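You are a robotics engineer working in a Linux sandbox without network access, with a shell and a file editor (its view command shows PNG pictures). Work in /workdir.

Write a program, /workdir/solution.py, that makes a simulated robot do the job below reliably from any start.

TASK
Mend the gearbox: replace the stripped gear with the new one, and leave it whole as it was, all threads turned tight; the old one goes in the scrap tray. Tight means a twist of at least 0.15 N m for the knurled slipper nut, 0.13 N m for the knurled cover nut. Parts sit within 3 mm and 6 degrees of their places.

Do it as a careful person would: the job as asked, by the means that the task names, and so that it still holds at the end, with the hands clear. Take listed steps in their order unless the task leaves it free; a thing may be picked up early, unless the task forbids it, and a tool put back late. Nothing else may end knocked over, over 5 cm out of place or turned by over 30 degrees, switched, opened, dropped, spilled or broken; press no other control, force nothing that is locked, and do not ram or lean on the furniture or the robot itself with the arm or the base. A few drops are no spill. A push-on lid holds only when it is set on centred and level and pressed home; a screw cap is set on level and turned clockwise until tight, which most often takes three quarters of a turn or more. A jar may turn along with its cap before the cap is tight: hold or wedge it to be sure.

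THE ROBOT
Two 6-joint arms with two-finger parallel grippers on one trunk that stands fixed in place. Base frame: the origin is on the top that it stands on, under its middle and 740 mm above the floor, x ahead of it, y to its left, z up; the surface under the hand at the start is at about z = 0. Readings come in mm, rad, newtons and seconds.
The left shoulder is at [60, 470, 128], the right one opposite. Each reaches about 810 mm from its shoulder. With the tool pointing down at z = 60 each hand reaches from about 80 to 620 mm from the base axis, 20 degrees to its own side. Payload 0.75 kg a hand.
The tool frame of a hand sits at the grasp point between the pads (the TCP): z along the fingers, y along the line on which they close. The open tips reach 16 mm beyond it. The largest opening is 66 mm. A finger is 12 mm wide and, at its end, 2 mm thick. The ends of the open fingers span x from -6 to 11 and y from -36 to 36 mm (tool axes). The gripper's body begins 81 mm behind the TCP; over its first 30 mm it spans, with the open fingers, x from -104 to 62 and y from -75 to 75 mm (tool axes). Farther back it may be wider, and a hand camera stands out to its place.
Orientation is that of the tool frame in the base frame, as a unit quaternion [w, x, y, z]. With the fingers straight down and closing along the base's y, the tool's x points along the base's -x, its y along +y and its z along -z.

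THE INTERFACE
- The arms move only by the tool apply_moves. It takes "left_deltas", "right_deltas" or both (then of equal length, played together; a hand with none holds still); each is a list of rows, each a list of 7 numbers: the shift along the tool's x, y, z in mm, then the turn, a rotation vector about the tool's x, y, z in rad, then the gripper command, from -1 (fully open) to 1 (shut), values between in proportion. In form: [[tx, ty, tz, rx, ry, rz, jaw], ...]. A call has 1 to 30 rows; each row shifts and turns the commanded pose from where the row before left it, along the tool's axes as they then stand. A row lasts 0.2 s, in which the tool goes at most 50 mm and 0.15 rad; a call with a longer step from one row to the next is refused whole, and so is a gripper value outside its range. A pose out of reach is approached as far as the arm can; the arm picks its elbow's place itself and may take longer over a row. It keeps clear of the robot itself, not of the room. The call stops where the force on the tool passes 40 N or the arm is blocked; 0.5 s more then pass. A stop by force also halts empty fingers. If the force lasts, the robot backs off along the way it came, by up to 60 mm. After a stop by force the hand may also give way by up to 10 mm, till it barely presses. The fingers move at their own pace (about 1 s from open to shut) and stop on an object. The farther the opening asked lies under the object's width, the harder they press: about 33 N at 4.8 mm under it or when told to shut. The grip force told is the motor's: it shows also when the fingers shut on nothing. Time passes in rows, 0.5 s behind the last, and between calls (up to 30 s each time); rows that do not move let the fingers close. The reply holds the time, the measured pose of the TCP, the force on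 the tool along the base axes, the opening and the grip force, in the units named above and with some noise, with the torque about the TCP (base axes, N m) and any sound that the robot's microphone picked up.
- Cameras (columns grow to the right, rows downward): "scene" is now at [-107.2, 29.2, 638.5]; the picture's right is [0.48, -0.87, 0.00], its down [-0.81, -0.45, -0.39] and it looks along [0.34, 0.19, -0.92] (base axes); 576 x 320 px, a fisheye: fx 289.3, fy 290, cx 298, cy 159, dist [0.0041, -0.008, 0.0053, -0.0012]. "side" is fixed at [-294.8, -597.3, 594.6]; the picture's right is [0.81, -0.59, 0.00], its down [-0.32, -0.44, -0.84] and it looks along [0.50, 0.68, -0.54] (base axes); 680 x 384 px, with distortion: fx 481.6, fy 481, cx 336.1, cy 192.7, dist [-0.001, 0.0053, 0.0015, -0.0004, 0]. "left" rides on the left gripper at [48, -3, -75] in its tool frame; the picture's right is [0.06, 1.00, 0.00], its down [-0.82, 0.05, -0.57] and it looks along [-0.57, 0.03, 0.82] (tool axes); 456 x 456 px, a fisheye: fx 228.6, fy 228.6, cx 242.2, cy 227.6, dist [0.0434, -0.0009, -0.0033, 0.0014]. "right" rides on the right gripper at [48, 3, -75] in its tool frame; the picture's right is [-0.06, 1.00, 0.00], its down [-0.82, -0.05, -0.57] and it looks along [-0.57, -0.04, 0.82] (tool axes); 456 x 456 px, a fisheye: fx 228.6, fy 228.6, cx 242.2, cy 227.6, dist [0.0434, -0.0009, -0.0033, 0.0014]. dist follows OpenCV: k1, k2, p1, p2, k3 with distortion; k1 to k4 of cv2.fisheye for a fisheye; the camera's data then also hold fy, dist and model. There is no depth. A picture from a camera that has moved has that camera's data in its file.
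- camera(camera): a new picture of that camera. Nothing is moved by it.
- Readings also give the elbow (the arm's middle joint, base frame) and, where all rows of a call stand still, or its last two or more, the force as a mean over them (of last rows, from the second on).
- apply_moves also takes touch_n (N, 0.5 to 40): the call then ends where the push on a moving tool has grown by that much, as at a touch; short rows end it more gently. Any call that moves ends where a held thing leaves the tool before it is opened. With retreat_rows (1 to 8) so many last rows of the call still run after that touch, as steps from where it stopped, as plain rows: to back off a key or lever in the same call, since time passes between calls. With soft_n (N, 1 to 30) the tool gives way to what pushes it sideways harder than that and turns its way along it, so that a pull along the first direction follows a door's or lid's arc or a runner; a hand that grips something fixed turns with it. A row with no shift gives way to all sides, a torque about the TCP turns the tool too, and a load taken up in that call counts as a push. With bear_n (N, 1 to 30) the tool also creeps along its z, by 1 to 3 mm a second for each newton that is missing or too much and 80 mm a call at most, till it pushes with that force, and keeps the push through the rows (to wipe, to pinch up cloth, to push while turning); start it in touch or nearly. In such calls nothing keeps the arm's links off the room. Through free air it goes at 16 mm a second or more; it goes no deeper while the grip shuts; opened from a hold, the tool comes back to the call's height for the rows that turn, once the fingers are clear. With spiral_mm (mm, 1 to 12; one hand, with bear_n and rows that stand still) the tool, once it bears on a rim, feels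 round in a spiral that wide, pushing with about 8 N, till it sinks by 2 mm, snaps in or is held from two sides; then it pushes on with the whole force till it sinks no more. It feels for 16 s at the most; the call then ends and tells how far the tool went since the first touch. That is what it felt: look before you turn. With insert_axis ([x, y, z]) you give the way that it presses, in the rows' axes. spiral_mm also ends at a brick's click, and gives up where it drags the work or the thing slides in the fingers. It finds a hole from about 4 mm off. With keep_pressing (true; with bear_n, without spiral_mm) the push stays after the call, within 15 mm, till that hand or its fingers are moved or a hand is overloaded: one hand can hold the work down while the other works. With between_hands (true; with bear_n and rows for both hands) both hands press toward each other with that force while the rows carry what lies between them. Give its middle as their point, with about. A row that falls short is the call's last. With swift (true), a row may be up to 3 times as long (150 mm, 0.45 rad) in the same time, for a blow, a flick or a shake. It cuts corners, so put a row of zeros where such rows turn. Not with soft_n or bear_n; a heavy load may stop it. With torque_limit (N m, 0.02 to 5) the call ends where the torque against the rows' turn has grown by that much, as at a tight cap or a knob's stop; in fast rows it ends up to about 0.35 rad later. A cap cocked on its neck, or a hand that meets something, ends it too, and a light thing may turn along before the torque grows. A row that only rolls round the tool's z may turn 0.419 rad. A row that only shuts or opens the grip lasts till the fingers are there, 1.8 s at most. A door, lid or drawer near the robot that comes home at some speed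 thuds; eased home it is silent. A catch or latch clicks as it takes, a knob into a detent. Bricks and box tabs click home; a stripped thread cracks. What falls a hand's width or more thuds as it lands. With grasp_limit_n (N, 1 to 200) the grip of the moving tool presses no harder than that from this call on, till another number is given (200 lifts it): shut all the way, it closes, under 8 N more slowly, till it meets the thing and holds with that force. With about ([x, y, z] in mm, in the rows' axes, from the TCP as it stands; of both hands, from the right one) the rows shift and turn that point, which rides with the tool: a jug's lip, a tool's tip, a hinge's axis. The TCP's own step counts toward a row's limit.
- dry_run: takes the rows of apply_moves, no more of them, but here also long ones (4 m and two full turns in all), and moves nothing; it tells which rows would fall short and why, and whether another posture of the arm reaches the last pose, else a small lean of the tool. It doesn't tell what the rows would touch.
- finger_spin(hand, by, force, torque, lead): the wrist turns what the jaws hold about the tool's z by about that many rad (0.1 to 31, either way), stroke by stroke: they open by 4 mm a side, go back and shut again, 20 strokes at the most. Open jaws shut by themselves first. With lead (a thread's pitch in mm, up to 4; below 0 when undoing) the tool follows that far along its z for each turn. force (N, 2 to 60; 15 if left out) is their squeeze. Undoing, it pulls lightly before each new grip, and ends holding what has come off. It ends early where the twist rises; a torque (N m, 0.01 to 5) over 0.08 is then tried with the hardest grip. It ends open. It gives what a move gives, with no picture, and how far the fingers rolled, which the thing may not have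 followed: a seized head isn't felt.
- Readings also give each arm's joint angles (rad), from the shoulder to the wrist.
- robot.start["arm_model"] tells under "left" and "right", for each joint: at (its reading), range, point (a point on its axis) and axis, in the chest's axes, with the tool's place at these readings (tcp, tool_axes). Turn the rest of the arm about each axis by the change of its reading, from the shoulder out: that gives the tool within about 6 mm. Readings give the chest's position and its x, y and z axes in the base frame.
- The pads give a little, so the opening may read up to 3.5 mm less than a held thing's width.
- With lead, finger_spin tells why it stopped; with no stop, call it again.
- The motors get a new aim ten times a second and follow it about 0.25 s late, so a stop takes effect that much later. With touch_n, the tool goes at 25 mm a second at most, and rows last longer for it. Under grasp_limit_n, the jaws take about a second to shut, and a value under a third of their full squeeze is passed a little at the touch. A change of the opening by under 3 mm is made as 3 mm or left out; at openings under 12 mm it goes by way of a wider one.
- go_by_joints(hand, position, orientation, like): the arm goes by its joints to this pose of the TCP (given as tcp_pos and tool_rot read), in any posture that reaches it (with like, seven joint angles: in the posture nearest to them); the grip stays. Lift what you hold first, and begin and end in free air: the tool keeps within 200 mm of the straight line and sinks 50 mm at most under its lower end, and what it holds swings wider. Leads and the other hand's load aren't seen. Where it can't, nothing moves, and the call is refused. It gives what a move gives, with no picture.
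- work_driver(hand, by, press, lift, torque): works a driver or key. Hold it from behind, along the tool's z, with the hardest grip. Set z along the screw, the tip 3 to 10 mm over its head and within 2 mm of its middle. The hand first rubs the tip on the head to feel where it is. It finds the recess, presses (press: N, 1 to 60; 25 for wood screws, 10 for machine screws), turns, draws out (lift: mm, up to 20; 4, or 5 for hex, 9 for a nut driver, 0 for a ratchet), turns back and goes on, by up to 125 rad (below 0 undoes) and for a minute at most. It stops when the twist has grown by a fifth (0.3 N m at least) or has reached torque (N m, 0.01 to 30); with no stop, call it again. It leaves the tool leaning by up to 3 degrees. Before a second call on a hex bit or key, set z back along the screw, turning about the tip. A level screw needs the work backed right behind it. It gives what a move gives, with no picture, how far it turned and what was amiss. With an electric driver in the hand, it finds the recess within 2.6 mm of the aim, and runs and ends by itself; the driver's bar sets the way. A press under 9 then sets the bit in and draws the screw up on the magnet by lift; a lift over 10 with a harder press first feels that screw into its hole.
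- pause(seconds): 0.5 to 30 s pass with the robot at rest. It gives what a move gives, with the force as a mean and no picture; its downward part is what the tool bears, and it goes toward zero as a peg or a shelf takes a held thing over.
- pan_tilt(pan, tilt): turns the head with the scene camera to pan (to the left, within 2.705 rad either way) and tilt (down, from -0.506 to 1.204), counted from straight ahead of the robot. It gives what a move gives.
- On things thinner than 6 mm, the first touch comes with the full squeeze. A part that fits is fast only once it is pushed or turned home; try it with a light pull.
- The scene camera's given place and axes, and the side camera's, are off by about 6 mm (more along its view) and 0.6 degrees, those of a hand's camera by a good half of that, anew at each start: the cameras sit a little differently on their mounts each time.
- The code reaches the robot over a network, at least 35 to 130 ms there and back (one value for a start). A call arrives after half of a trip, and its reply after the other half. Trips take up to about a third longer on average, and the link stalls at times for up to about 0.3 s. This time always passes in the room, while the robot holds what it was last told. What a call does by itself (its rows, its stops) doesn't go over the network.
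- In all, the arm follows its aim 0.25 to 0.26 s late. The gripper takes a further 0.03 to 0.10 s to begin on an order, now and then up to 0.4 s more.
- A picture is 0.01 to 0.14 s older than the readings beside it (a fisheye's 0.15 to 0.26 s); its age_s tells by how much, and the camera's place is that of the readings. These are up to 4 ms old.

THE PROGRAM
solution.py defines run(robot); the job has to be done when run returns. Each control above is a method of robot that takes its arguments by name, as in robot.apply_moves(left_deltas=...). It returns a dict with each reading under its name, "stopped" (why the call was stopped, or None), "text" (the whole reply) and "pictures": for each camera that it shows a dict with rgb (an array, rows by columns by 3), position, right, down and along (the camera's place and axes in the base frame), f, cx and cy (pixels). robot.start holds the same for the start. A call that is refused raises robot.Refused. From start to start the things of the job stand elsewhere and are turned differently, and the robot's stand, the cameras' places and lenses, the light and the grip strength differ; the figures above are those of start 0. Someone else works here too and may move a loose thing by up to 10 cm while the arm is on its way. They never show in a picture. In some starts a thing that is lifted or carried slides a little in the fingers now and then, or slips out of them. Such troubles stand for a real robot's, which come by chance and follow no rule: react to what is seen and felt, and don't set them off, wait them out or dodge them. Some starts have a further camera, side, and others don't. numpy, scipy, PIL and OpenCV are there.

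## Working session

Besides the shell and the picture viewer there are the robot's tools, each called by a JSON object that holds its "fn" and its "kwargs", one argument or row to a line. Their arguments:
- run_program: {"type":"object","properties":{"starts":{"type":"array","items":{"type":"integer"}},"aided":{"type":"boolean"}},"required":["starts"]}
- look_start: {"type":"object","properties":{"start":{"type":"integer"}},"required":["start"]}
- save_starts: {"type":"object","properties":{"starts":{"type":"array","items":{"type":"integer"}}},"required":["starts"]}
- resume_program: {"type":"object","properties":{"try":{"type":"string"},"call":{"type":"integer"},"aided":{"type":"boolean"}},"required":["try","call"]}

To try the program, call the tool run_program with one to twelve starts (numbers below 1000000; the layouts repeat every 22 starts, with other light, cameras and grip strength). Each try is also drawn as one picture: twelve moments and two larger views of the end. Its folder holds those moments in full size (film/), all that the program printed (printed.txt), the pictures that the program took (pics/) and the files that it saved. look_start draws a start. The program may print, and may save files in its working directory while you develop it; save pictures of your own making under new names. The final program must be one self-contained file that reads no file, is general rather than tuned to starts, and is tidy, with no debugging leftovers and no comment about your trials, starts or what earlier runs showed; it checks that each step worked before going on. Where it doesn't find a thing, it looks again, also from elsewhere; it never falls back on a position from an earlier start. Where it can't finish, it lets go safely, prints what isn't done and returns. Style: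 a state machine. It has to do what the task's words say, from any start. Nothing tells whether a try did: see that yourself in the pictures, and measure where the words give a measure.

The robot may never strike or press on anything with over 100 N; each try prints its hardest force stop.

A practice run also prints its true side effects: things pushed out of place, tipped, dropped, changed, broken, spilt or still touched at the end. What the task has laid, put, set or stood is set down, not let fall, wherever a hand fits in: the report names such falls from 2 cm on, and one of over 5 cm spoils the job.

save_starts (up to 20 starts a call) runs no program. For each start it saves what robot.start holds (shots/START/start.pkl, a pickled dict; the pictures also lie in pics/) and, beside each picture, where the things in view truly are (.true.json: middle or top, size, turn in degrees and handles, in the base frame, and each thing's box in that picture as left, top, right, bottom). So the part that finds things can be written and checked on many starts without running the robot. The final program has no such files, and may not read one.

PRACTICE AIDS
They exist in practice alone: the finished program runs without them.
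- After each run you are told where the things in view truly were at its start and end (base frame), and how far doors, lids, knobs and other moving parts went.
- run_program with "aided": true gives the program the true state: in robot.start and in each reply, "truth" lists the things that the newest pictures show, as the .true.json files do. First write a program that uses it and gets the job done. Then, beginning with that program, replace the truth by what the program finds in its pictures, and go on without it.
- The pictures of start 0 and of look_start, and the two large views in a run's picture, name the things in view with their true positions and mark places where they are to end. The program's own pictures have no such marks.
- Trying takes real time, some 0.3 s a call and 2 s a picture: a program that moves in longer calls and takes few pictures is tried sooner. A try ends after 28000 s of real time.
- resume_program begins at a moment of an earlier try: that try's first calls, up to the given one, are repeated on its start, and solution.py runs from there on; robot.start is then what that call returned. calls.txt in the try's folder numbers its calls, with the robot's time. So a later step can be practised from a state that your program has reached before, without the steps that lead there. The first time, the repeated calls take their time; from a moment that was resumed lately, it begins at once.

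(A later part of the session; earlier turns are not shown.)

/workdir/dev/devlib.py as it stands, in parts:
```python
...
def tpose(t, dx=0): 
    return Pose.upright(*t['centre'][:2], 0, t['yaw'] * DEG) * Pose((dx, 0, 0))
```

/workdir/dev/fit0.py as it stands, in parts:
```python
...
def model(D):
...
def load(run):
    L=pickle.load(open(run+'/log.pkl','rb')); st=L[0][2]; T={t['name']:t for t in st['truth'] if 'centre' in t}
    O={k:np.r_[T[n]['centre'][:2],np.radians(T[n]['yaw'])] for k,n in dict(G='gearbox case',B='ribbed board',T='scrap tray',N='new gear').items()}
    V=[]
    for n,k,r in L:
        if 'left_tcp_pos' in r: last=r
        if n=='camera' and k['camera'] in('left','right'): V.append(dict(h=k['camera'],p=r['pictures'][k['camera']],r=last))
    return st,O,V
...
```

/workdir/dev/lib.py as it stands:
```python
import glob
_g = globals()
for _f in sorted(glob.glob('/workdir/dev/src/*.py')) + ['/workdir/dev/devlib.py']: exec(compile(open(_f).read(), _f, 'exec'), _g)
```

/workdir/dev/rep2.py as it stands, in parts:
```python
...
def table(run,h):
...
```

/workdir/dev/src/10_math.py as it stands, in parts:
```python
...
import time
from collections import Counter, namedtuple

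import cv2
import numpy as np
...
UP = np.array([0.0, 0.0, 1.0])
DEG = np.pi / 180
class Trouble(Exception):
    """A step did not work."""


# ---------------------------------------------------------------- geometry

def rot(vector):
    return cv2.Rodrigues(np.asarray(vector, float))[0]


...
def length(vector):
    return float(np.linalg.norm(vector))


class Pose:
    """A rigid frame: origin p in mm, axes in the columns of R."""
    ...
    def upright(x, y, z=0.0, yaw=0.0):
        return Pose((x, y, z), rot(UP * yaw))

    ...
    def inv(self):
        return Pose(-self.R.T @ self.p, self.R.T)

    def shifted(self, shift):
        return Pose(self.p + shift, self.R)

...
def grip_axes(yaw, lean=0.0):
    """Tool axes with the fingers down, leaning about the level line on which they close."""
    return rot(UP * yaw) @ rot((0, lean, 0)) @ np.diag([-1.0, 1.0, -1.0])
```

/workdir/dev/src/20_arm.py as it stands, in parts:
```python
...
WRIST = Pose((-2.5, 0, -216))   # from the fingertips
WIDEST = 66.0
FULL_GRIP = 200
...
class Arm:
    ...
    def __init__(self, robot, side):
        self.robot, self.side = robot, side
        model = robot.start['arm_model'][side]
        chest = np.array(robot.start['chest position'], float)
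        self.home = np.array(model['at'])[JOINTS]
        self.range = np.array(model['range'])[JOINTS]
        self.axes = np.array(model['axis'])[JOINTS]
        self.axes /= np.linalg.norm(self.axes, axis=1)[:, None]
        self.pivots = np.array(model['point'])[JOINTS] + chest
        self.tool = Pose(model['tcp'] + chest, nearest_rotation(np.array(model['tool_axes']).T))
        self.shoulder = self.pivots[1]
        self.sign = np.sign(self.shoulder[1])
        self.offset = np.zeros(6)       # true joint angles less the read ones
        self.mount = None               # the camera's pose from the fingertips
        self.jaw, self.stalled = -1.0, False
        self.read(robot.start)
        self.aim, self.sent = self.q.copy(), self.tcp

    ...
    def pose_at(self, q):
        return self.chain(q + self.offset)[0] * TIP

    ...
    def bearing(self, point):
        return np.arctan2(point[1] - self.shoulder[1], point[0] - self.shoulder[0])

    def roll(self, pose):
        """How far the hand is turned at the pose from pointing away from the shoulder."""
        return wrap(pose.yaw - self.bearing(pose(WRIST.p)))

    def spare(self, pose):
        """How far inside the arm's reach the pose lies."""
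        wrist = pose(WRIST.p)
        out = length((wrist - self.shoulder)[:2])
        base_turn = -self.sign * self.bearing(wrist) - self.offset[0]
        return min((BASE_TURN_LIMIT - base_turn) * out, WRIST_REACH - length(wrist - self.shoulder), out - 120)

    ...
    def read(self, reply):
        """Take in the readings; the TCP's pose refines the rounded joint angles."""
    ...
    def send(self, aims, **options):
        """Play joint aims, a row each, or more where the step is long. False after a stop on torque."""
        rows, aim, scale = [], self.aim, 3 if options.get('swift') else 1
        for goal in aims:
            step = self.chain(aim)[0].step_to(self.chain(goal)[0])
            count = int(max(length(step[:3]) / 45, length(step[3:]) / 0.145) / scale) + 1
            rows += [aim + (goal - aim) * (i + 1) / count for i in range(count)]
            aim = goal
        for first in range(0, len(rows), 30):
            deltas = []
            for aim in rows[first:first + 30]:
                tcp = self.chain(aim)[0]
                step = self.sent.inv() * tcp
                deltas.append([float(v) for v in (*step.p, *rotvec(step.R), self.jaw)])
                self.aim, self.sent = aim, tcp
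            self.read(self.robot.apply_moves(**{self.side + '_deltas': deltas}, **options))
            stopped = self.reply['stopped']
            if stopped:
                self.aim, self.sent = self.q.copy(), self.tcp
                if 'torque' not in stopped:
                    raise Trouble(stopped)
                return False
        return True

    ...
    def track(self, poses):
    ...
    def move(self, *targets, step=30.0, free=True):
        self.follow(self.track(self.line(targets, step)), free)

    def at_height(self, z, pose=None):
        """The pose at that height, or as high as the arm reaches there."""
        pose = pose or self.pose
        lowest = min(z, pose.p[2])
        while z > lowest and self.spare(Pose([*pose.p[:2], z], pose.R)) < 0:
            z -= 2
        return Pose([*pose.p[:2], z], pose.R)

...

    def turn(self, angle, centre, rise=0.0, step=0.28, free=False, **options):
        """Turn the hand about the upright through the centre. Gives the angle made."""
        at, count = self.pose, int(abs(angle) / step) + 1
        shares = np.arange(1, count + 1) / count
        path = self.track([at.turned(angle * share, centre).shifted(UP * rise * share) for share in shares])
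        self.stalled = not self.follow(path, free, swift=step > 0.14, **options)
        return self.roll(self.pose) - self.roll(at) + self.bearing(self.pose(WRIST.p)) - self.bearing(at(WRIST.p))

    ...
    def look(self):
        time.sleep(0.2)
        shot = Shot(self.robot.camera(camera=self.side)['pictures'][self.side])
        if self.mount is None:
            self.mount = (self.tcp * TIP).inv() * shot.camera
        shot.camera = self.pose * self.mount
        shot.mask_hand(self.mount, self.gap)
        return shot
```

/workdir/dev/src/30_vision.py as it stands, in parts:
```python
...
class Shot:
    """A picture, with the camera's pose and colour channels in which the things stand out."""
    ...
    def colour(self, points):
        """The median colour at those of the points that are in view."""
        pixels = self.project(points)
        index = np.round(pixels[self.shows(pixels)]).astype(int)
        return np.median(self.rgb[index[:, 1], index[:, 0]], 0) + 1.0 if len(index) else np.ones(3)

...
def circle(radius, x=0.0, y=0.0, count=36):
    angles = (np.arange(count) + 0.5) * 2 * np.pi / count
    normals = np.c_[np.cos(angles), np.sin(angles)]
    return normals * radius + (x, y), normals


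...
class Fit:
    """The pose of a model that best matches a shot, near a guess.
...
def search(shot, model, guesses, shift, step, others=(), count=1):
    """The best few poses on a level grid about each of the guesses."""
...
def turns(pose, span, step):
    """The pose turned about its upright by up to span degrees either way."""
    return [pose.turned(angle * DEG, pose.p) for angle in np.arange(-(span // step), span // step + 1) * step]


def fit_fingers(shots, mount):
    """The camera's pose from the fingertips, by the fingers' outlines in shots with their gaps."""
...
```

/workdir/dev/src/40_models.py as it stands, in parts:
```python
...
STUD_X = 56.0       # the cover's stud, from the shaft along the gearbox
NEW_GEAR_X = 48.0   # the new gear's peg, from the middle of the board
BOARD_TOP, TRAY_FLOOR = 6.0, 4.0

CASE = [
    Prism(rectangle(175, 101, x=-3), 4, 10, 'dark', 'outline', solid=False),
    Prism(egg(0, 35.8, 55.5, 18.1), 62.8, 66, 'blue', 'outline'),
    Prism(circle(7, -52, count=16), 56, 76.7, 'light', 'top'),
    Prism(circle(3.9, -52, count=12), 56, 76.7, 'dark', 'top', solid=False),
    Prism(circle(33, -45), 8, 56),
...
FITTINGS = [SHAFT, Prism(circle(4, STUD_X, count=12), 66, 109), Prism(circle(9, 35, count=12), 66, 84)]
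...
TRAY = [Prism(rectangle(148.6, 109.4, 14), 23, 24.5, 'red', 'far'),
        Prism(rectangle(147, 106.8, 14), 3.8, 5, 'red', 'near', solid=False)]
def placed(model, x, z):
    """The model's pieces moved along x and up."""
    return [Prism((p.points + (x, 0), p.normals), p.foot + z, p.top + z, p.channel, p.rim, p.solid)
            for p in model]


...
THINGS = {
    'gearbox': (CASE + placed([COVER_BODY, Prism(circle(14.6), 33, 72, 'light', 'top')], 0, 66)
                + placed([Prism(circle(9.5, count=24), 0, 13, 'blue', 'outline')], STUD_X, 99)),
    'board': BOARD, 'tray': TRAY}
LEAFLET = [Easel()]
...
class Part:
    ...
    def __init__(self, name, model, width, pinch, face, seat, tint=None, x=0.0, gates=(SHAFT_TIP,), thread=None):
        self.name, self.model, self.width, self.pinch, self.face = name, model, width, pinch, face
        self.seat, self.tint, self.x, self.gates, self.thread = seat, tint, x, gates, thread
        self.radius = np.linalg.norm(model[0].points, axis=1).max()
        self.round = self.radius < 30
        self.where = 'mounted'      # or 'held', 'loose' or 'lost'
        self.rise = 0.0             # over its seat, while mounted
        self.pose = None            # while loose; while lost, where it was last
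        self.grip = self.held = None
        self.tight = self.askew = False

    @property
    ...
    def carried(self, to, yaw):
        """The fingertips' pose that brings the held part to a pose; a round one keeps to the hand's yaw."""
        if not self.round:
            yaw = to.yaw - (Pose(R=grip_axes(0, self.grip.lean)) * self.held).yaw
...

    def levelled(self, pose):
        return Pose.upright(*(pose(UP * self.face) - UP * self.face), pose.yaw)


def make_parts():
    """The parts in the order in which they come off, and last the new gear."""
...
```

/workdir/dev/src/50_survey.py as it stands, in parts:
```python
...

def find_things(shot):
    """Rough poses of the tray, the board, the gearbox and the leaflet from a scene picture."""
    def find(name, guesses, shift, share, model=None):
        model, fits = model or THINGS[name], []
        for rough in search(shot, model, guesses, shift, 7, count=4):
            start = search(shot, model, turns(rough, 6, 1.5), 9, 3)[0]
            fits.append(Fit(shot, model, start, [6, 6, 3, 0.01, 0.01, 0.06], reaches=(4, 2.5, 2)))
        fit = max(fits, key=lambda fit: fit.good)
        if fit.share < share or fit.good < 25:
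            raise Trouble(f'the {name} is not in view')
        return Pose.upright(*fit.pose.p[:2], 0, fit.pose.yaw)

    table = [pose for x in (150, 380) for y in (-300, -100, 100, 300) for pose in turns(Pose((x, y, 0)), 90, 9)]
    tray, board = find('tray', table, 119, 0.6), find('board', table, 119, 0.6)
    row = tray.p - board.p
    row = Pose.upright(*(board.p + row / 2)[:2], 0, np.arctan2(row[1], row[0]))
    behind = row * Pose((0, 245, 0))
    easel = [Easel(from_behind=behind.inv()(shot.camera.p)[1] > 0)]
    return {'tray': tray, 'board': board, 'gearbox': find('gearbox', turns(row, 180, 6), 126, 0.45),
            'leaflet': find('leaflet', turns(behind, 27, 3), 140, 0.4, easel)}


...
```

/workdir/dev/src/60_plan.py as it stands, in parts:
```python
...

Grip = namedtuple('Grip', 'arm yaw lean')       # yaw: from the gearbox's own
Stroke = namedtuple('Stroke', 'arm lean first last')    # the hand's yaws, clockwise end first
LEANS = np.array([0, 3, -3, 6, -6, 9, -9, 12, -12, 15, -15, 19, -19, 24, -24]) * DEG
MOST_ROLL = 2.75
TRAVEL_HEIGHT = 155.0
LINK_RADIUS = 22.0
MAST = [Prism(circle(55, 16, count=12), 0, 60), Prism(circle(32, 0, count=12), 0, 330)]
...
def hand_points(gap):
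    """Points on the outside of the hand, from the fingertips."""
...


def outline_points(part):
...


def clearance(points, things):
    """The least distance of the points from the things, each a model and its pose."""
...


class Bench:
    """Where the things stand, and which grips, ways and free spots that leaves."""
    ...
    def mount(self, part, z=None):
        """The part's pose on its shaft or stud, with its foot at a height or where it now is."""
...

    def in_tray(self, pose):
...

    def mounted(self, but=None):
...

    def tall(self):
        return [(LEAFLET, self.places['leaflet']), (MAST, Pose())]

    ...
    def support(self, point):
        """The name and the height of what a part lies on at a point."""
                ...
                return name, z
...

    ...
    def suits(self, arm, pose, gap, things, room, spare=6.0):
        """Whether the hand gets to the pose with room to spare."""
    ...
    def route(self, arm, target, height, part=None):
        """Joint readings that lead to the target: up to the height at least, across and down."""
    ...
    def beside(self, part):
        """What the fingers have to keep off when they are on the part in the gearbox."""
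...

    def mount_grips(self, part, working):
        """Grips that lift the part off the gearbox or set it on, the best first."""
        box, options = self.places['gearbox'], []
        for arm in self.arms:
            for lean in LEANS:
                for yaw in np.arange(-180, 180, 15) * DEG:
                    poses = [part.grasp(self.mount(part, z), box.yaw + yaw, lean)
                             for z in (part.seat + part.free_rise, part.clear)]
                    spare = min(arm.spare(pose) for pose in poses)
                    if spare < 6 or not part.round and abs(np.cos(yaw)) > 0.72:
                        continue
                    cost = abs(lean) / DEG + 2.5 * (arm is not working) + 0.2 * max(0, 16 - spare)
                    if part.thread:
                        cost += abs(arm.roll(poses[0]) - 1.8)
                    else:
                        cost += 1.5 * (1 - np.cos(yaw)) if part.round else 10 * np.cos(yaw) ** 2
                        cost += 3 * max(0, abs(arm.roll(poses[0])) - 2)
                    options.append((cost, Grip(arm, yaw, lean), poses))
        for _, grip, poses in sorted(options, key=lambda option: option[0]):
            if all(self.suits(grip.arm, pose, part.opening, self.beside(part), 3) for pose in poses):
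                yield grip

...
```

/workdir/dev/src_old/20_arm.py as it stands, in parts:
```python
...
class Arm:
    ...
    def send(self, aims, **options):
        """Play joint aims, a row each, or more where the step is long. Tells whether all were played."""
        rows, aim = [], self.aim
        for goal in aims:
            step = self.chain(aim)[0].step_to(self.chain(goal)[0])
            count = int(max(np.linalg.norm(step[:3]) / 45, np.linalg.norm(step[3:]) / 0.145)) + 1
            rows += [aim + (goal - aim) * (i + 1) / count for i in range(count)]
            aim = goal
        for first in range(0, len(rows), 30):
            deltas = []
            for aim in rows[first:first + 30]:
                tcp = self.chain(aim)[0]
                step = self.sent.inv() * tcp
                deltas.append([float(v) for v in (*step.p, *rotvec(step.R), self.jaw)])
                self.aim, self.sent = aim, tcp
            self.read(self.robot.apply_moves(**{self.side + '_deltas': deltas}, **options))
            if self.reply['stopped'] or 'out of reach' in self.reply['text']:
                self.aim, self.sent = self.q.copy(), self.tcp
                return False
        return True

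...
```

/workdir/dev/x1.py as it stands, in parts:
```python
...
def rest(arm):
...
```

```bash
cd /workdir/dev; python - <<'E'
import re
def sub(fn, a, b, n=1):
    s = open(fn).read(); assert s.count(a) >= 1, (fn, a); open(fn, 'w').write(s.replace(a, b) if n == 0 else s.replace(a, b, n))
f = 'src/20_arm.py'
sub(f, """        rows, aim, scale = [], self.aim, 3 if options.get('swift') else 1
""", """        rows, aim = [], self.aim
""")
sub(f, "length(step[3:]) / 0.145) / scale) + 1", "length(step[3:]) / 0.145)) + 1")
sub(f, "rise=0.0, step=0.28, free=False", "rise=0.0, step=0.135, free=False")
sub(f, "self.follow(path, free, swift=step > 0.14, **options)", "self.follow(path, free, **options)")
sub(f, """        shot = Shot(self.robot.camera(camera=self.side)['pictures'][self.side])
""", """        self.read(self.robot.camera(camera=self.side))
        shot = Shot(self.reply['pictures'][self.side])
""")
sub(f, """        self.mount = None               # the camera's pose from the fingertips
""", """        self.mount = None               # the camera's pose from the fingertips
        self.rest = Pose((290, self.sign * 385, 250), grip_axes(-self.sign * 0.35))
""")
f = 'src/40_models.py'
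sub(f, "NEW_GEAR_X = 48.0   # the new gear's peg, from the middle of the board\n", "")
sub(f, """        self.grip = self.held = None
        self.tight = self.askew = False
""", """        self.grip = self.held = None    # how the hand has it, and its pose from the fingertips
        self.onward = None          # the grip that takes it on, if it has to be laid down on its way
        self.tight = False
        self.askew = False          # it sits wrongly, so it has to be laid down and taken afresh
""")
f = 'src/60_plan.py'
s = open(f).read()
s = s.replace("""Grip = namedtuple('Grip', 'arm yaw lean')       # yaw: from the gearbox's own
Stroke = namedtuple('Stroke', 'arm lean first last')    # the hand's yaws, clockwise end first
""", """# The yaw of a grip counts from the gearbox's. From there the hand can turn a nut clockwise by the span.
Grip = namedtuple('Grip', 'arm yaw lean span', defaults=[0.0])
""")
a = s.index("    def mount_grips(")
s = s[:a] + '''    def viewpoint(self, arm, point, z, yaw=0.0, lean=0.0):
        """A pose of the hand at a height, as nearly over the point as is safe."""
        axes, shifts = grip_axes(arm.bearing(point) + yaw, lean), np.mgrid[-240:241:12, -240:241:12].reshape(2, -1).T
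        for shift in sorted(shifts, key=length):
            pose = Pose([*(point[:2] + shift), z], axes)
            if self.suits(arm, pose, WIDEST, self.things(), 30, 20):
                return pose
        raise Trouble(f'the {arm.side} hand cannot look at {np.round(point)}')

    def stroke(self, part, working):
        """The grip with which a nut is turned best, at the counterclockwise end of its span."""
        best, rolls = (-np.inf, None), np.arange(-MOST_ROLL + 0.05, MOST_ROLL, 0.1)
        for lean in LEANS:
            for arm in self.arms:
                penalty = 0.13 * abs(lean) / DEG + 0.4 * (arm is not working)
                if 3.5 - penalty <= best[0]:
                    continue
                run = 0
                for yaw in arm.bearing(self.mount(part).p) + rolls:
                    pose = part.grasp(self.mount(part, part.seat), yaw, lean)
                    fits = (arm.spare(pose.shifted(UP * (part.clear - part.seat))) > 0
                            and self.suits(arm, pose, part.opening, self.beside(part), 1.5))
                    run = run + 1 if fits else 0
                    span = 0.1 * (run - 1)
                    if run > 7 and min(span, 3.5) - penalty >= best[0]:
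                        best = min(span, 3.5) - penalty, Grip(arm, yaw - self.places['gearbox'].yaw, lean, span)
        if best[1] is None:
            raise Trouble(f'no hand can turn the {part.name}')
        return best[1]

    def mount_grips(self, part, working):
        """Grips that lift the part off the gearbox or set it on, the best first."""
        if part.thread:
            yield self.stroke(part, working)
            return
        box, options = self.places['gearbox'], []
        for arm, lean, yaw in product(self.arms, LEANS, YAWS):
            poses = [part.grasp(self.mount(part, z), box.yaw + yaw, lean) for z in (part.seat, part.clear)]
            spare = min(arm.spare(pose) for pose in poses)
            if spare > 6 and (part.round or abs(np.cos(yaw)) < 0.72):
                cost = abs(lean) / DEG + 2.5 * (arm is not working) + 0.2 * max(0, 16 - spare)
                cost += 1.5 * (1 - np.cos(yaw)) if part.round else 10 * np.cos(yaw) ** 2
                cost += 3 * max(0, abs(arm.roll(poses[0])) - 2)
                options.append((cost, Grip(arm, yaw, lean), poses))
        for _, grip, poses in sorted(options, key=lambda option: option[0]):
            if all(self.suits(grip.arm, pose, part.opening, self.beside(part), 3) for pose in poses):
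                yield grip

    def table_yaw(self, part, at, grip, room=6.0, spare=6.0):
        """The hand's yaw at which the grip takes the part where it stands, or None."""
        arm, things = grip.arm, self.things(part, self.support(at.p)[0])
        for yaw in arm.bearing(at.p) + YAWS[:-1] if part.round else [at.yaw + grip.yaw]:
            pose = part.grasp(at, yaw, grip.lean)
            if (arm.spare(pose.shifted(UP * (part.clear - at.p[2]))) > spare
                    and self.suits(arm, pose, part.opening, things, room, spare)):
                return yaw
        return None

    def grips(self, part, at, working):
        """Grips on the part where it stands at a pose, or in the gearbox without one; the best first."""
        if at is None:
            return self.mount_grips(part, working)
        arms = sorted(self.arms, key=lambda arm: arm is not working)
        options = (Grip(arm, yaw, lean) for lean, arm, yaw in product(LEANS, arms, YAWS[:1] if part.round else YAWS))
        return (grip for grip in options if self.table_yaw(part, at, grip) is not None)

    def free_spot(self, part, grips):
        """The nearest pose on the table where the part is clear of all else and in reach of the grips, or None."""
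        box, things, outline = self.places['gearbox'], self.things(part), outline_points(part)
        spots = np.mgrid[110:521:14, -364:365:14, 0:1].reshape(3, -1).T
        leaflet = self.places['leaflet'].inv()(spots)
        spots = spots[(leaflet[:, 1] < -100) | (np.abs(leaflet[:, 0]) > 230) & (leaflet[:, 1] < 40)]
        for spot in sorted(spots, key=lambda spot: length(spot - box.p) + 0.3 * length(spot - grips[0].arm.shoulder)):
            for yaw in [0] if part.round else box.yaw + np.array([0, 1, -1, 2, -2, 3, -3, 4]) * 45 * DEG:
                at = Pose.upright(*spot, yaw)
                if (clearance(at(outline), things) > 20
                        and all(self.table_yaw(part, at, grip, 10, 15) is not None for grip in grips)):
                    return at
        return None

    def in_the_tray(self):
        return self.places['tray'].shifted(UP * TRAY_FLOOR)

    def plan(self, part, goal, working):
        """The grip that takes the part toward its goal, and the one that goes on from the table if it can't get there."""
        source = part.pose if part.where == 'loose' else None
        target = self.in_the_tray() if goal == 'tray' else None
        onward = None
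        if goal != 'table':
            onward = next(self.grips(part, target, working), None)
            if onward is None:
                raise Trouble(f'no hand gets the {part.name} to the {goal}')
            tight, other = (source, target) if source is None else (target, source)
            for grip in self.grips(part, tight, working):
                if (abs(grip.lean) <= max(abs(onward.lean), EASY_LEAN)
                        and self.table_yaw(part, other, grip) is not None):
                    return grip, None
        for grip in islice(self.grips(part, source, working), 12):
            if self.free_spot(part, [grip, onward or grip]):
                return grip, onward or grip
        raise Trouble(f'no hand can take the {part.name}')
'''
s = s.replace("MOST_ROLL = 2.75\n", "YAWS = np.array(sorted(range(-165, 181, 15), key=abs)) * DEG\nEASY_LEAN = 12.5 * DEG\nMOST_ROLL = 2.75\n")
open(f, 'w').write(s)
sub('src/10_math.py', "from collections import Counter, namedtuple\n", "from collections import Counter, namedtuple\nfrom itertools import islice, product\n")
sub('src/10_math.py', '''    """A step did not work."""
''', '''    """A step did not work."""


class Moved(Trouble):
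    """One of the large things is not where it was."""
''')
E
cat > src/70_job.py <<'E'


# ---------------------------------------------------------------- the job

HEAD_POSES = [(0, 1.1), (0.45, 1.1), (-0.45, 1.1), (0, 0.85)]
SIDE_VIEWS = [(150, 0.6, 0), (110, -0.9, 0)]        # height, yaw toward the arm's own side, lean
GEARBOX_VIEWS = [(200, -1.2, 0), (175, 0, 0.25), (175, 1.2, 0), (175, 2.3, 0), (168, 0.5, -0.25), (168, -0.6, 0)]
WORK_HEIGHT = 100.0     # the gearbox is fitted about a point this high, where its place matters
RAISED_CASE = placed(CASE, 0, -WORK_HEIGHT)
RUNNING_GRIP = 20
FIRM_TWIST = 0.25
MOST_FAILURES, MOST_STEPS = 4, 200


class Job:
    """The state machine. Each state is a method that gives the name of the next."""

    def __init__(self, robot):
        self.robot = robot
        self.arms = [Arm(robot, side) for side in ('left', 'right')]
        self.parts = make_parts()
        self.old_gear, self.new_gear = self.parts[-2:]
        self.new_gear.where = 'lost'
        self.bench = Bench(self.arms, self.parts)
        self.scene_bias = None      # what the scene camera's places are off by
        self.arm = self.part = self.goal = self.trouble = None
        self.failures = Counter()

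    def run(self, state='survey'):
        for _ in range(MOST_STEPS):
            if state is None:
                return
            try:
                state = getattr(self, state)()
            except (Trouble, self.robot.Refused) as trouble:
                step = state.replace('_', ' '), self.part and self.part.name
                print(f'{step[0]} ({step[1] or "all"}): {trouble}')
                self.trouble = trouble
                self.failures[step] += 1
                state = 'give_up' if self.failures[step] > MOST_FAILURES else 'recover'
        self.give_up()

    # -- moving about

    def use(self, arm):
        """Work with this arm; the other gets out of its way."""
        if self.arm not in (None, arm):
            self.travel(self.arm.rest)
        self.arm = arm
        return arm

    def held_part(self):
        return next((part for part in self.parts if part.where == 'held'), None)

    def travel(self, target):
        part = self.held_part()
        height = TRAVEL_HEIGHT if part is None else max(TRAVEL_HEIGHT, part.clear + part.pinch[0] + 3)
        self.arm.follow(self.bench.route(self.arm, target, height, part))

    def rise(self, by):
        """Straight up and slowly, from where the hand may be touching something."""
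        self.arm.move(self.arm.at_height(self.arm.pose.p[2] + by), step=5, free=False)

    # -- looking

    def in_the_way(self, but=None):
        """What may hide a thing from the hand's camera."""
        things = self.bench.mounted(but) + [(FITTINGS, self.bench.places['gearbox'])] + self.bench.tall()
        part = self.held_part()
        return things + ([(part.model, self.arm.pose * part.held)] if part not in (None, but) else [])

    def overview(self):
        """The large things as the scene camera sees them, from the first head pose that shows them all."""
        models = {**THINGS, 'gearbox': self.bench.gearbox_model()}
        for pan, tilt in HEAD_POSES:
            self.robot.pan_tilt(pan=pan, tilt=tilt)
            time.sleep(0.3)
            try:
                return find_things(Shot(self.robot.camera(camera='scene')['pictures']['scene']), models)
            except Trouble as trouble:
                self.trouble = trouble
        raise self.trouble

    def sight_gearbox(self, shot):
        box, others = self.bench.places['gearbox'], self.in_the_way()
        guess, spread = Pose.upright(*box.p[:2], WORK_HEIGHT, box.yaw), [4, 4, 0.3, 0.3 * DEG, 0.3 * DEG, 2 * DEG]
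        fit = Fit(shot, RAISED_CASE, guess, spread, others)
        if fit.share < 0.7:
            guess = search(shot, RAISED_CASE, turns(guess, 8, 2), 21, 3, others)[0]
            fit = max(fit, Fit(shot, RAISED_CASE, guess, spread, others), key=lambda fit: fit.good)
        if fit.share < 0.45 or fit.good < 15:
            raise Moved('the gearbox is not where it was')
        self.bench.places['gearbox'] = Pose.upright(*(fit.pose.p - UP * WORK_HEIGHT), fit.pose.yaw)

    def sight_tray(self, shot):
        others = self.in_the_way()
        guess = search(shot, TRAY, turns(self.bench.places['tray'], 6, 2), 21, 3, others)[0]
        fit = Fit(shot, TRAY, guess, [5, 5, 0.5, 0.3 * DEG, 0.3 * DEG, 3 * DEG], others)
        if fit.share < 0.5 or fit.good < 15:
            raise Moved('the tray is not where it was')
        self.bench.places['tray'] = Pose.upright(*fit.pose.p[:2], 0, fit.pose.yaw)

    def match_loose(self, shot, part, guess, shift):
        """The fit of a part that stands within the shift of a pose, or None."""
        others = self.in_the_way() + [(CASE, self.bench.places['gearbox'])]
        guess = search(shot, part.model, turns(guess, 0 if part.round else 9, 3), shift, 1.5, others)[0]
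        fit = Fit(shot, part.model, guess, [4, 4, 0.2, 0.002, 0.002, 0.002 if part.round else 0.06], others)
        return fit if fit.share > 0.55 and fit.good >= 12 and part.looks_right(shot, fit.pose) else None

    def sight_loose(self, part, shift):
        fit = self.match_loose(self.arm.look(), part, part.pose, shift)
        if fit is None:
            part.where = 'lost'
            raise Trouble('it is not where it was')
        part.pose = Pose.upright(*fit.pose.p[:2], part.pose.p[2], fit.pose.yaw)

    def sight_held(self, shot, part):
        """Note how the part sits in the fingers now."""
        self.check_grip(part)
        guess, spread = self.arm.pose * part.held, [2, 2, 0.5, 0.03, 0.03, 0.002 if part.round else 0.04]
        fit = Fit(shot, part.model, guess, spread, reaches=(5, 3, 2))
        if fit.share < 0.45:
            part.askew = True
        else:
            part.held = self.arm.pose.inv() * part.levelled(fit.pose)

    def seen_rise(self, shot, part):
        """How far over its seat the part shows on the gearbox, or None if it doesn't."""
        others, spread = self.in_the_way(part), [0.7, 0.7, 2, 0.01, 0.01, 0.01]
        fits = [Fit(shot, part.model, self.bench.mount(part, part.seat + rise), spread, others, (3, 2, 2))
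                for rise in (0, 3, 6, 10)]
        fit = max(fits, key=lambda fit: fit.good)
        seen = fit.share > 0.5 and fit.good >= 10 and part.looks_right(shot, fit.pose)
        return fit.pose.p[2] - self.bench.mount(part, part.seat).p[2] if seen else None

    # -- gripping

    def check_grip(self, part):
        if abs(self.arm.gap - part.width) > 3.5:
            raise Trouble(f'the fingers are {self.arm.gap:.0f} mm apart on it')

    def grasp(self, part, target, force=FULL_GRIP):
        """Lower the open fingers round the part and shut them."""
        arm, hover = self.arm, max(0, 3 - part.pinch[0])
        arm.move(target.shifted(UP * hover), step=5)
        arm.centre(target.shifted(UP * hover), 0.9, 4)
        if hover:
            arm.move(arm.pose.shifted(UP * (target.p[2] - arm.pose.p[2])), step=2, free=False)
        arm.shut(force)
        self.check_grip(part)

    def take_hold(self, part, at):
        part.held, part.where = self.arm.pose.inv() * at, 'held'

    def on_mount(self, part, grip, turn=0.0):
        """The fingertips' pose on the mounted part."""
        return part.grasp(self.bench.mount(part), self.bench.places['gearbox'].yaw + grip.yaw + turn, grip.lean)

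    def approach(self, part, grip, turn=0.0):
        """Bring the open fingers just over the mounted part, by sight."""
        arm = self.use(grip.arm)
        arm.open(part.opening)
        self.travel(self.on_mount(part, grip, turn).shifted(UP * (part.clear - part.seat - part.rise)))
        self.sight_gearbox(arm.look())
        arm.move(self.on_mount(part, grip, turn).shifted(UP * 12), step=8)
        self.sight_gearbox(arm.look())

    def lift_off(self, part):
        """Draw the held part up until it is clear of the gearbox."""
        self.rise(part.clear - self.foot(part))
        self.sight_held(self.arm.look(), part)

    def foot(self, part):
        """The height of the held part's foot over the table."""
        return (self.arm.pose * part.held).p[2] - self.bench.places['gearbox'].p[2]

    def comes_off(self, part):
        """Pull lightly at the nut in the fingers: does it follow?"""
        free = self.arm.press(-7) < -3.5
        self.check_grip(part)
        return free

    def turn_nut(self, part, angle, **options):
        """Turn the gripped nut, following its thread. Gives the angle made."""
        lead = part.thread.pitch / (2 * np.pi)
        rise = np.clip(part.rise + lead * angle, 0, part.free_rise) - np.clip(part.rise, 0, part.free_rise)
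        made = self.arm.turn(angle, self.bench.mount(part).p, rise, **options)
        part.rise = np.clip(part.rise + lead * made, 0, part.free_rise)
        return made

    def grip_anew(self, part, grip, turn, force):
        """Let go of the nut, turn the hand to the start of the next stroke and grip again."""
        arm = self.arm
        arm.open(part.opening)
        arm.turn(arm.turn_to(self.on_mount(part, grip, turn)), self.bench.mount(part).p, free=True)
        self.sight_gearbox(arm.look())
        self.grasp(part, self.on_mount(part, grip, turn), force)

    def pass_gate(self, part, gate):
        """Try the held part at the gate's offsets until it sinks through."""
        arm, grip = self.arm, part.grip
        for x, y, twist in gate.offsets:
            box = self.bench.places['gearbox']
            if gate.loose:
                above = self.bench.mount(part, gate.z + 3) * Pose.upright(x, y, 0, twist)
                target = part.carried(above, box.yaw + grip.yaw)
                arm.move(target, step=4)
                arm.centre(target, 0.6, 6)
            else:
                self.slide(part, gate.z + 3)
                arm.turn(twist, self.bench.mount(part).p, step=0.02)
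            for _ in range(2):
                arm.press(min(7, self.foot(part) - part.seat - part.rise + 3))
            self.check_grip(part)
            if self.foot(part) < gate.z - gate.sink:
                return
            self.rise(gate.z + 4 - self.foot(part))
        part.askew = True
        raise Trouble('it does not go on')

    def slide(self, part, z):
        """Lower the held part along the shaft in stages, so that a snag is noticed early."""
        while self.foot(part) > z + 2:
            before = self.foot(part)
            by = min(14, before - z)
            self.arm.move(self.arm.pose.shifted(-UP * by), step=4, free=False)
            if before - self.foot(part) < by / 3:
                part.askew = True
                raise Trouble('it sticks on the shaft')

    # -- the states

    def survey(self):
        """Find the large things, and calibrate each arm and its camera against them."""
        bench = self.bench
        for arm in self.arms:
            arm.move(arm.at_height(290), arm.at_height(290, Pose([arm.pose.p[0], *arm.rest.p[1:]], arm.rest.R)),
                     arm.rest)
        self.arm = None
        rough = self.overview()
        bench.places = dict(rough)
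        survey = Survey(self.arms, {name: rough[name] for name in THINGS}, THINGS)
        for arm in self.arms:
            self.use(arm)
            fingers = []
            for gap in (30, WIDEST):
                arm.open(gap)
                fingers.append((arm.look(), arm.gap))
            arm.mount = fit_fingers(fingers, arm.mount)
            own = max(('board', 'tray'), key=lambda name: arm.sign * rough[name].p[1])
            seen = 0
            for name, views in ((own, SIDE_VIEWS), ('gearbox', GEARBOX_VIEWS)):
                for z, yaw, lean in views:
                    self.travel(bench.viewpoint(arm, bench.places[name].p, z, arm.sign * yaw, lean))
                    seen += survey.add(arm, arm.look())
                    bench.places.update(survey.places)
            if seen < 5:
                raise Trouble(f'the {arm.side} camera shows too little')
        survey.refine()
        if survey.refine() > 0.6:
            raise Trouble('the views do not agree')
        self.scene_bias = np.mean([survey.places[name].p - rough[name].p for name in THINGS], 0)
        bench.places.update(survey.places, leaflet=rough['leaflet'].shifted(self.scene_bias))
        self.new_gear.pose = bench.places['board'].shifted(UP * BOARD_TOP)
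        return 'decide'

    def look_round(self):
        """See with the scene camera where the large things stand now."""
        self.travel(self.arm.rest)
        for name, pose in self.overview().items():
            pose, known = pose.shifted(self.scene_bias), self.bench.places[name]
            if length(pose.p - known.p) > 10 or abs(np.sin(pose.yaw - known.yaw)) > 0.1:
                self.bench.places[name] = pose
        return 'decide'

    def decide(self):
        """Choose the part that is next, where it has to go, and the step that brings it on."""
        old = self.old_gear
        missing = [part for part in self.parts[::-1] if part is not old
                   and (part.where != 'mounted' or part.askew or part.thread and not part.tight)]
        if old.where == 'mounted':
            part = self.held_part() or next(part for part in self.parts if part.where == 'mounted')
            self.goal = 'tray' if part is old else 'table'
        elif old.where != 'loose' or not self.bench.in_tray(old.pose):
            part, self.goal = old, 'tray'
        elif missing:
            part, self.goal = missing[0], 'gearbox'
        else:
            self.part = None
            return 'inspect'
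        lost = [part for part in self.parts if part.where == 'lost']
        self.part = part = lost[0] if lost and part.where != 'held' else part
        if part.where == 'lost':
            return 'find'
        if part.where == 'loose':
            return 'pick_up'
        if part.where == 'held':
            return 'put_on' if self.goal == 'gearbox' and not (part.onward or part.askew) else 'set_down'
        if self.goal == 'gearbox' and not part.askew:
            return 'screw_on'
        return 'unscrew' if part.thread else 'take_off'

    def unscrew(self):
        part = self.part
        part.grip, part.onward = self.bench.plan(part, 'table', self.arm)
        part.tight, grip = False, part.grip
        self.approach(part, grip, -grip.span)
        self.grasp(part, self.on_mount(part, grip, -grip.span))
        turned = self.turn_nut(part, grip.span)
        while part.rise < part.free_rise / 2 or not self.comes_off(part):
            if turned > 2 * np.pi * (part.thread.turns + 3):
                raise Trouble('it does not come off')
            self.grip_anew(part, grip, -grip.span, FULL_GRIP if turned < 3 else RUNNING_GRIP)
            turned += self.turn_nut(part, grip.span)
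        self.arm.shut()
        part.held, part.where = part.grasp(Pose(), 0, grip.lean).inv(), 'held'
        self.lift_off(part)
        return 'decide'

    def take_off(self):
        part = self.part
        part.grip, part.onward = self.bench.plan(part, 'tray' if self.goal == 'tray' else 'table', self.arm)
        self.approach(part, part.grip)
        self.grasp(part, self.on_mount(part, part.grip))
        self.take_hold(part, self.bench.mount(part))
        self.lift_off(part)
        return 'decide'

    def set_down(self):
        """Lay the held part in the tray or on a free spot of the table."""
        part, arm, bench, grip = self.part, self.arm, self.bench, self.part.grip
        scrap = self.goal == 'tray' and not part.onward
        spot = bench.in_the_tray() if scrap else bench.free_spot(part, [grip, part.onward or grip])
        yaw = spot and bench.table_yaw(part, spot, grip)
        if yaw is None:
            part.onward = None if part.onward else grip
            raise Trouble('there is no room for it')
        self.travel(part.carried(spot.shifted(UP * (60 if scrap else 25)), yaw))
        shot = arm.look()
        self.sight_held(shot, part)
        if scrap:
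            self.sight_tray(shot)
            spot = bench.in_the_tray()
            arm.move(part.carried(spot.shifted(UP * 45), yaw), step=8)
        arm.move(part.carried(spot.shifted(UP * 6), yaw), step=6)
        for _ in range(4):
            if arm.press(6) < 2.5:
                break
        at = arm.pose * part.held
        if at.p[2] > spot.p[2] + 7 and not part.askew:
            bench.shunned.append(spot)
            raise Trouble('something lies under it')
        arm.open(part.opening)
        part.where, part.pose, part.askew = 'loose', Pose.upright(*at.p[:2], spot.p[2], at.yaw), False
        self.rise(28)
        self.sight_loose(part, 9)
        return 'decide'

    def find(self):
        """Look for a lost part on the gearbox and round the place where it was last, from several sides."""
        part, bench, last = self.part, self.bench, self.part.pose.p
        arms = sorted(self.arms, key=lambda arm: length(last - arm.shoulder))
        for arm, yaw in product(arms, (0, 1.6, -1.6)):
            self.use(arm).open(WIDEST)
            back = rot(UP * (arm.bearing(last) + yaw))[:, 0] * 45
            self.travel(bench.viewpoint(arm, last - back, 150, yaw))
            shot = arm.look()
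            if length((last - bench.mount(part).p)[:2]) < 15:
                self.sight_gearbox(shot)
                rise = self.seen_rise(shot, part)
                if rise is not None:
                    part.where, part.askew = 'mounted', rise > 2 and not part.thread
                    part.rise = part.free_rise if part.thread else rise * part.askew
                    return 'decide'
            fits = [self.match_loose(shot, part, guess, 3) for guess in self.candidates(shot, part, last)]
            fits = [fit for fit in fits if fit and fit.share > 0.7]
            if fits:
                pose = max(fits, key=lambda fit: fit.good).pose
                part.where, part.askew = 'loose', False
                part.pose = Pose.upright(*pose.p[:2], bench.support(pose.p)[1], pose.yaw)
                return 'decide'
        raise Moved('it is nowhere to be seen')

    def candidates(self, shot, part, near):
        """Poses round a point at which the picture has edges like the part's."""
        guesses = [Pose.upright(x, y, self.bench.support((x, y))[1])
                   for x, y in near[:2] + np.mgrid[-120:121:40, -120:121:40].reshape(2, -1).T]
        if not part.round:
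            guesses = [turned for guess in guesses for turned in turns(guess, 180, 10)]
        found = search(shot, part.model, guesses, 20, 2.5, self.in_the_way(), count=10)
        return [Pose([*pose.p[:2], self.bench.support(pose.p)[1]], pose.R) for pose in found]

    def pick_up(self):
        part = self.part
        part.grip, part.onward = self.bench.plan(part, self.goal, self.arm)
        arm, lean = self.use(part.grip.arm), part.grip.lean
        yaw = self.bench.table_yaw(part, part.pose, part.grip)

        def target():
            return part.grasp(part.pose, yaw if part.round else part.pose.yaw + part.grip.yaw, lean)
        arm.open(part.opening)
        self.travel(target().shifted(UP * 45))
        self.sight_loose(part, 12)
        arm.move(target().shifted(UP * 14), step=7)
        self.sight_loose(part, 3)
        self.grasp(part, target())
        self.take_hold(part, part.pose)
        self.rise(22)
        self.sight_held(arm.look(), part)
        return 'decide'

    def put_on(self):
        part, arm, bench, grip = self.part, self.arm, self.bench, self.part.grip

        def above(z):
            return part.carried(bench.mount(part, z), bench.places['gearbox'].yaw + grip.yaw)
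        part.rise = part.free_rise
        self.travel(above(part.clear))
        for z in (None, part.gates[0].z + 9):
            if z:
                arm.move(above(z), step=5)
            shot = arm.look()
            self.sight_held(shot, part)
            self.sight_gearbox(shot)
            if part.askew:
                raise Trouble('it sits askew in the fingers')
        for gate in part.gates:
            self.pass_gate(part, gate)
        if part.thread:
            self.turn_nut(part, -grip.span)
        else:
            self.slide(part, part.seat + 3)
            for _ in range(2):
                arm.press(min(7, self.foot(part) - part.seat + 3))
            if self.foot(part) > part.seat + 3:
                part.askew = True
                raise Trouble('it does not go down to its seat')
        part.where = 'mounted'
        if part.thread:
            return 'screw_on'
        arm.open(part.opening)
        self.rise(part.pinch[1] + 10)
        shot = arm.look()
        self.sight_gearbox(shot)
        self.check_seated(shot, part)
        return 'decide'

    def check_seated(self, shot, part):
        rise = self.seen_rise(shot, part)
        if rise is not None and rise > 2.5:
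            part.askew, part.rise = True, rise
            raise Trouble(f'it sits {rise:.0f} mm too high')

    def screw_on(self):
        """Run the nut down with a light grip, and tighten it with the full one."""
        part = self.part
        if self.arm.jaw < 1:
            part.grip = self.bench.stroke(part, self.arm)
            self.approach(part, part.grip)
        grip, arm, turned = part.grip, self.arm, 0.0
        while not part.tight:
            if turned > 2 * np.pi * (part.thread.turns + 3):
                part.askew = True
                raise Trouble('it does not get tight')
            self.grip_anew(part, grip, 0, RUNNING_GRIP)
            turned -= self.turn_nut(part, -grip.span, torque_limit=0.08)
            if arm.stalled or turned > 2 * np.pi * (part.thread.turns + 0.5):
                part.tight = self.tighten(part) > part.thread.tight + 0.03
                turned += 1
        arm.open(part.opening)
        part.rise = 0.0
        self.rise(20)
        shot = arm.look()
        self.sight_gearbox(shot)
        self.check_seated(shot, part)
        return 'decide'

    def tighten(self, part):
        """Turn the nut on in small steps till it is firm or the fingers slip. Gives the greatest twist."""
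        best, turned = 0.0, 0.0
        while best < FIRM_TWIST and turned < 1.2:
            self.grip_anew(part, part.grip, 0, FULL_GRIP)
            twists = [0.0, 0.0]
            for _ in range(int(part.grip.span / 0.11)):
                turned -= self.turn_nut(part, -0.11, step=0.04)
                twists.append(self.arm.twist)
                best = max(best, np.mean(twists[-3:]))
                if best >= FIRM_TWIST or turned >= 1.2:
                    break
        return best

    def inspect(self):
        """See that the old gear still lies in the tray."""
        self.part, bench = self.old_gear, self.bench
        arm = self.use(min(self.arms, key=lambda arm: length(self.part.pose.p - arm.shoulder)))
        arm.open(WIDEST)
        self.travel(bench.viewpoint(arm, self.part.pose.p, 90))
        self.sight_tray(arm.look())
        self.sight_loose(self.part, 12)
        return 'finish' if bench.in_tray(self.part.pose) else 'decide'

    def finish(self):
        self.travel(self.arm.rest)
        print('The gear is replaced, both nuts are tight and the old gear lies in the scrap tray.')

    def recover(self):
        """Get the hand clear after a failed step, and note whether it still has its part."""
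        arm, part = self.arm, self.held_part()
        if self.scene_bias is None:
            return 'survey'
        if part:
            arm.shut()
            if abs(arm.gap - part.width) > 3.5:
                part.where, part.pose = 'lost', arm.pose * part.held
        if self.held_part():
            self.rise(max(0, part.clear - self.foot(part)))
        else:
            arm.open(self.part.opening if self.part else WIDEST)
            self.rise(max(0, TRAVEL_HEIGHT - arm.pose.p[2]))
        return 'look_round' if isinstance(self.trouble, Moved) else 'decide'

    def give_up(self):
        """Lay down what is held, take the hands away and tell what is left."""
        steps = [self.recover, lambda: self.held_part() and self.set_down(), lambda: self.travel(self.arm.rest)]
        self.part, self.goal = self.held_part() or self.part, 'table'
        for step in steps if self.scene_bias is not None else []:
            try:
                step()
            except (Trouble, self.robot.Refused) as trouble:
                print(trouble)
        old = self.old_gear
        if old.where != 'loose' or not self.bench.in_tray(old.pose):
            print('Not done: the stripped gear is not in the scrap tray.')
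        for part in self.parts:
            if part is not old and (part.where != 'mounted' or part.askew or part.thread and not part.tight):
                print(f'Not done: the {part.name} is not {"tight" if part.thread else "in place"}.')


def run(robot):
    Job(robot).run()
E
python - <<'E'
def sub(fn, a, b):
    s = open(fn).read(); assert s.count(a) == 1, (fn, a); open(fn, 'w').write(s.replace(a, b))
f = '/workdir/dev/src/20_arm.py'
sub(f, """    def spare(self, pose):""", '''    def turn_to(self, target):
        """The turn about the upright from the hand's pose to the target, by the way that the wrist allows."""
        at = self.pose
        return self.roll(target) + self.bearing(target(WRIST.p)) - self.roll(at) - self.bearing(at(WRIST.p))

    def spare(self, pose):''')
sub(f, "        return self.roll(self.pose) - self.roll(at) + self.bearing(self.pose(WRIST.p)) - self.bearing(at(WRIST.p))", "        return -self.turn_to(at)")
f = '/workdir/dev/src/40_models.py'
sub(f, """    def levelled(self, pose):""", '''    def looks_right(self, shot, pose):
        """Whether the picture has the part's colour at the pose."""
        if self.tint is None:
            return True
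        ring = circle(0.8 * self.radius, count=16)[0]
        seen, tint = shot.colour(pose(np.c_[ring, np.full(16, self.model[0].top)])), np.array(self.tint)
        return length(seen / seen.sum() - tint / tint.sum()) < 0.17

    def levelled(self, pose):''')
sub(f, "        self.tight = False\n", "        self.tight = thread is not None\n")
f = '/workdir/dev/src/50_survey.py'
sub(f, "def find_things(shot):", "def find_things(shot, models):")
sub(f, "model or THINGS[name]", "model or models[name]")
f = '/workdir/dev/src/60_plan.py'
sub(f, """    def tall(self):""", '''    def gearbox_model(self):
        """The gearbox with the large parts that are now on it."""
        cover = self.parts[1]
        return THINGS['gearbox'] if cover.where == 'mounted' else CASE + FITTINGS

    def tall(self):''')
E
cat > t_mock.py <<'E'
exec(open('lib.py').read())
import json, sys, traceback
class R:
    class Refused(Exception): pass
class MArm(Arm):
    def follow(s, path, free=True, **o):
        q0 = s.q; s.q = np.array(path[-1]); s.robot.rows += len(path) + 6; J = s.robot.job; p = J.part
        for q in path:
            c = clearance(s.pose_at(q)(hand_points(s.gap)), [(LEAFLET, s.robot.places['leaflet']), (MAST, Pose())]); s.robot.near = min(s.robot.near, c)
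        if o.get('torque_limit') and p.rise < 1: return False
        return True
    def press(s, d):
        J = s.robot.job; p = J.part; z = s.pose.p[2]
        if d > 0:
            floor = p.seat + p.rise if length((s.pose.p - J.bench.mount(p).p)[:2]) < 20 else J.bench.support(s.pose.p)[1]
            d = min(d, J.foot(p) - floor)
        elif p.rise < p.free_rise - .01: d = 0
        s.q = s.track([s.pose.shifted(-UP * d)])[0]; s.robot.rows += 8; return d
    def centre(s, t, w, n): s.robot.rows += 10
    def open(s, g): s.gap = g; s.jaw = -1; s.robot.rows += 6
    def shut(s, f=0): s.gap = s.robot.job.part.width; s.jaw = 1; s.twist = .3; s.robot.rows += 6
    def look(s): s.robot.pics += 1
Arm = MArm
class MS:
    def __init__(s, a, p, m): s.places = p
    def add(s, a, sh): return True
    def refine(s): return 0
Survey = MS; fit_fingers = lambda a, b: b
class MJob(Job):
    def overview(s): return dict(s.robot.places)
    def sight_gearbox(s, sh): pass
    def sight_tray(s, sh): pass
    def sight_loose(s, p, sh): s.arm.look()
    def sight_held(s, sh, p): pass
    def seen_rise(s, sh, p): return 0
    def find(s): s.part.where, s.part.pose = 'loose', s.robot.new; return 'decide'
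    def take_hold(s, p, at): Job.take_hold(s, p, at); s.robot.out += f' {p.grip.arm.side[0]}{p.grip.lean / DEG:.0f}/{p.grip.yaw / DEG:.0f}' + (f'[{p.grip.span:.1f}]' if p.thread else '')
    def set_down(s):
        r = Job.set_down(s); s.robot.out += f'({s.part.pose.p[0]:.0f},{s.part.pose.p[1]:.0f})'; return r
    def finish(s): s.travel(s.arm.rest)
for i in (map(int, sys.argv[1:]) if sys.argv[1:] else range(22)):
    T = {t['name']: t for f in glob.glob(f'/workdir/shots/{i}/pics/*.true.json') for t in json.load(open(f))['things'] if 'centre' in t}
    r = R(); r.start = pickle.load(open(f'/workdir/shots/{i}/start.pkl', 'rb')); r.rows = r.pics = 0; r.near = 999; r.out = ''
    r.places = dict(gearbox=tpose(T['gearbox case'], 3), board=tpose(T['ribbed board']), tray=tpose(T['scrap tray']), leaflet=tpose(T['leaflet'])); r.new = Pose([*T['new gear']['centre'][:2], 6])
    t0 = time.time(); r.job = J = MJob(r); J.run()
    print(i, r.out, f'| {r.rows * .2:.0f}s {r.pics}pics near {r.near:.0f} cpu {time.time() - t0:.0f}', flush=True)
E
export OMP_NUM_THREADS=1 OPENBLAS_NUM_THREADS=1; timeout 500 python t_mock.py 21 0 13
```

```text
21 (278,-126) r0/90(278,-210)(222,-280) r0/15(264,-294) r0/15(180,-98) r0/15(124,-322) r0/15(222,-336) r0/15(156,-211) l0/0 r0/15 r0/15 r0/15 r0/15 r0/279[5.4] r0/90 r0/274[5.4] | 1462s 140pics near 18 cpu 15
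0 (194,-112) l3/90(236,252)(222,140) l-3/-30(208,322) l-3/-30(264,308) l-3/-30(138,364) l-3/-30(320,308) r-9/-60(100,-227) l-3/-30 l-3/-30 l-3/-30 l-3/-30 l-3/-30 l-3/15[2.5] l3/90 r6/144[2.0] | 1743s 179pics near 17 cpu 15
take off (stripped gear): no hand can take the stripped gear
take off (stripped gear): no hand can take the stripped gear
take off (stripped gear): no hand can take the stripped gear
take off (stripped gear): no hand can take the stripped gear
take off (stripped gear): no hand can take the stripped gear
Not done: the stripped gear is not in the scrap tray.
Not done: the cover nut is not tight.
Not done: the cover is not in place.
Not done: the slipper nut is not tight.
Not done: the collar is not in place.
Not done: the spring is not in place.
Not done: the pressure plate is not in place.
Not done: the friction disc is not in place.
Not done: the new gear is not in place.
13 (362,-154) r-12/-90(516,-210)(334,-112) r-3/-60(320,-70) r-6/-45(390,-182) r-6/-45(320,-182) r-3/-45(306,-336) | 1036s 109pics near 16 cpu 101
```

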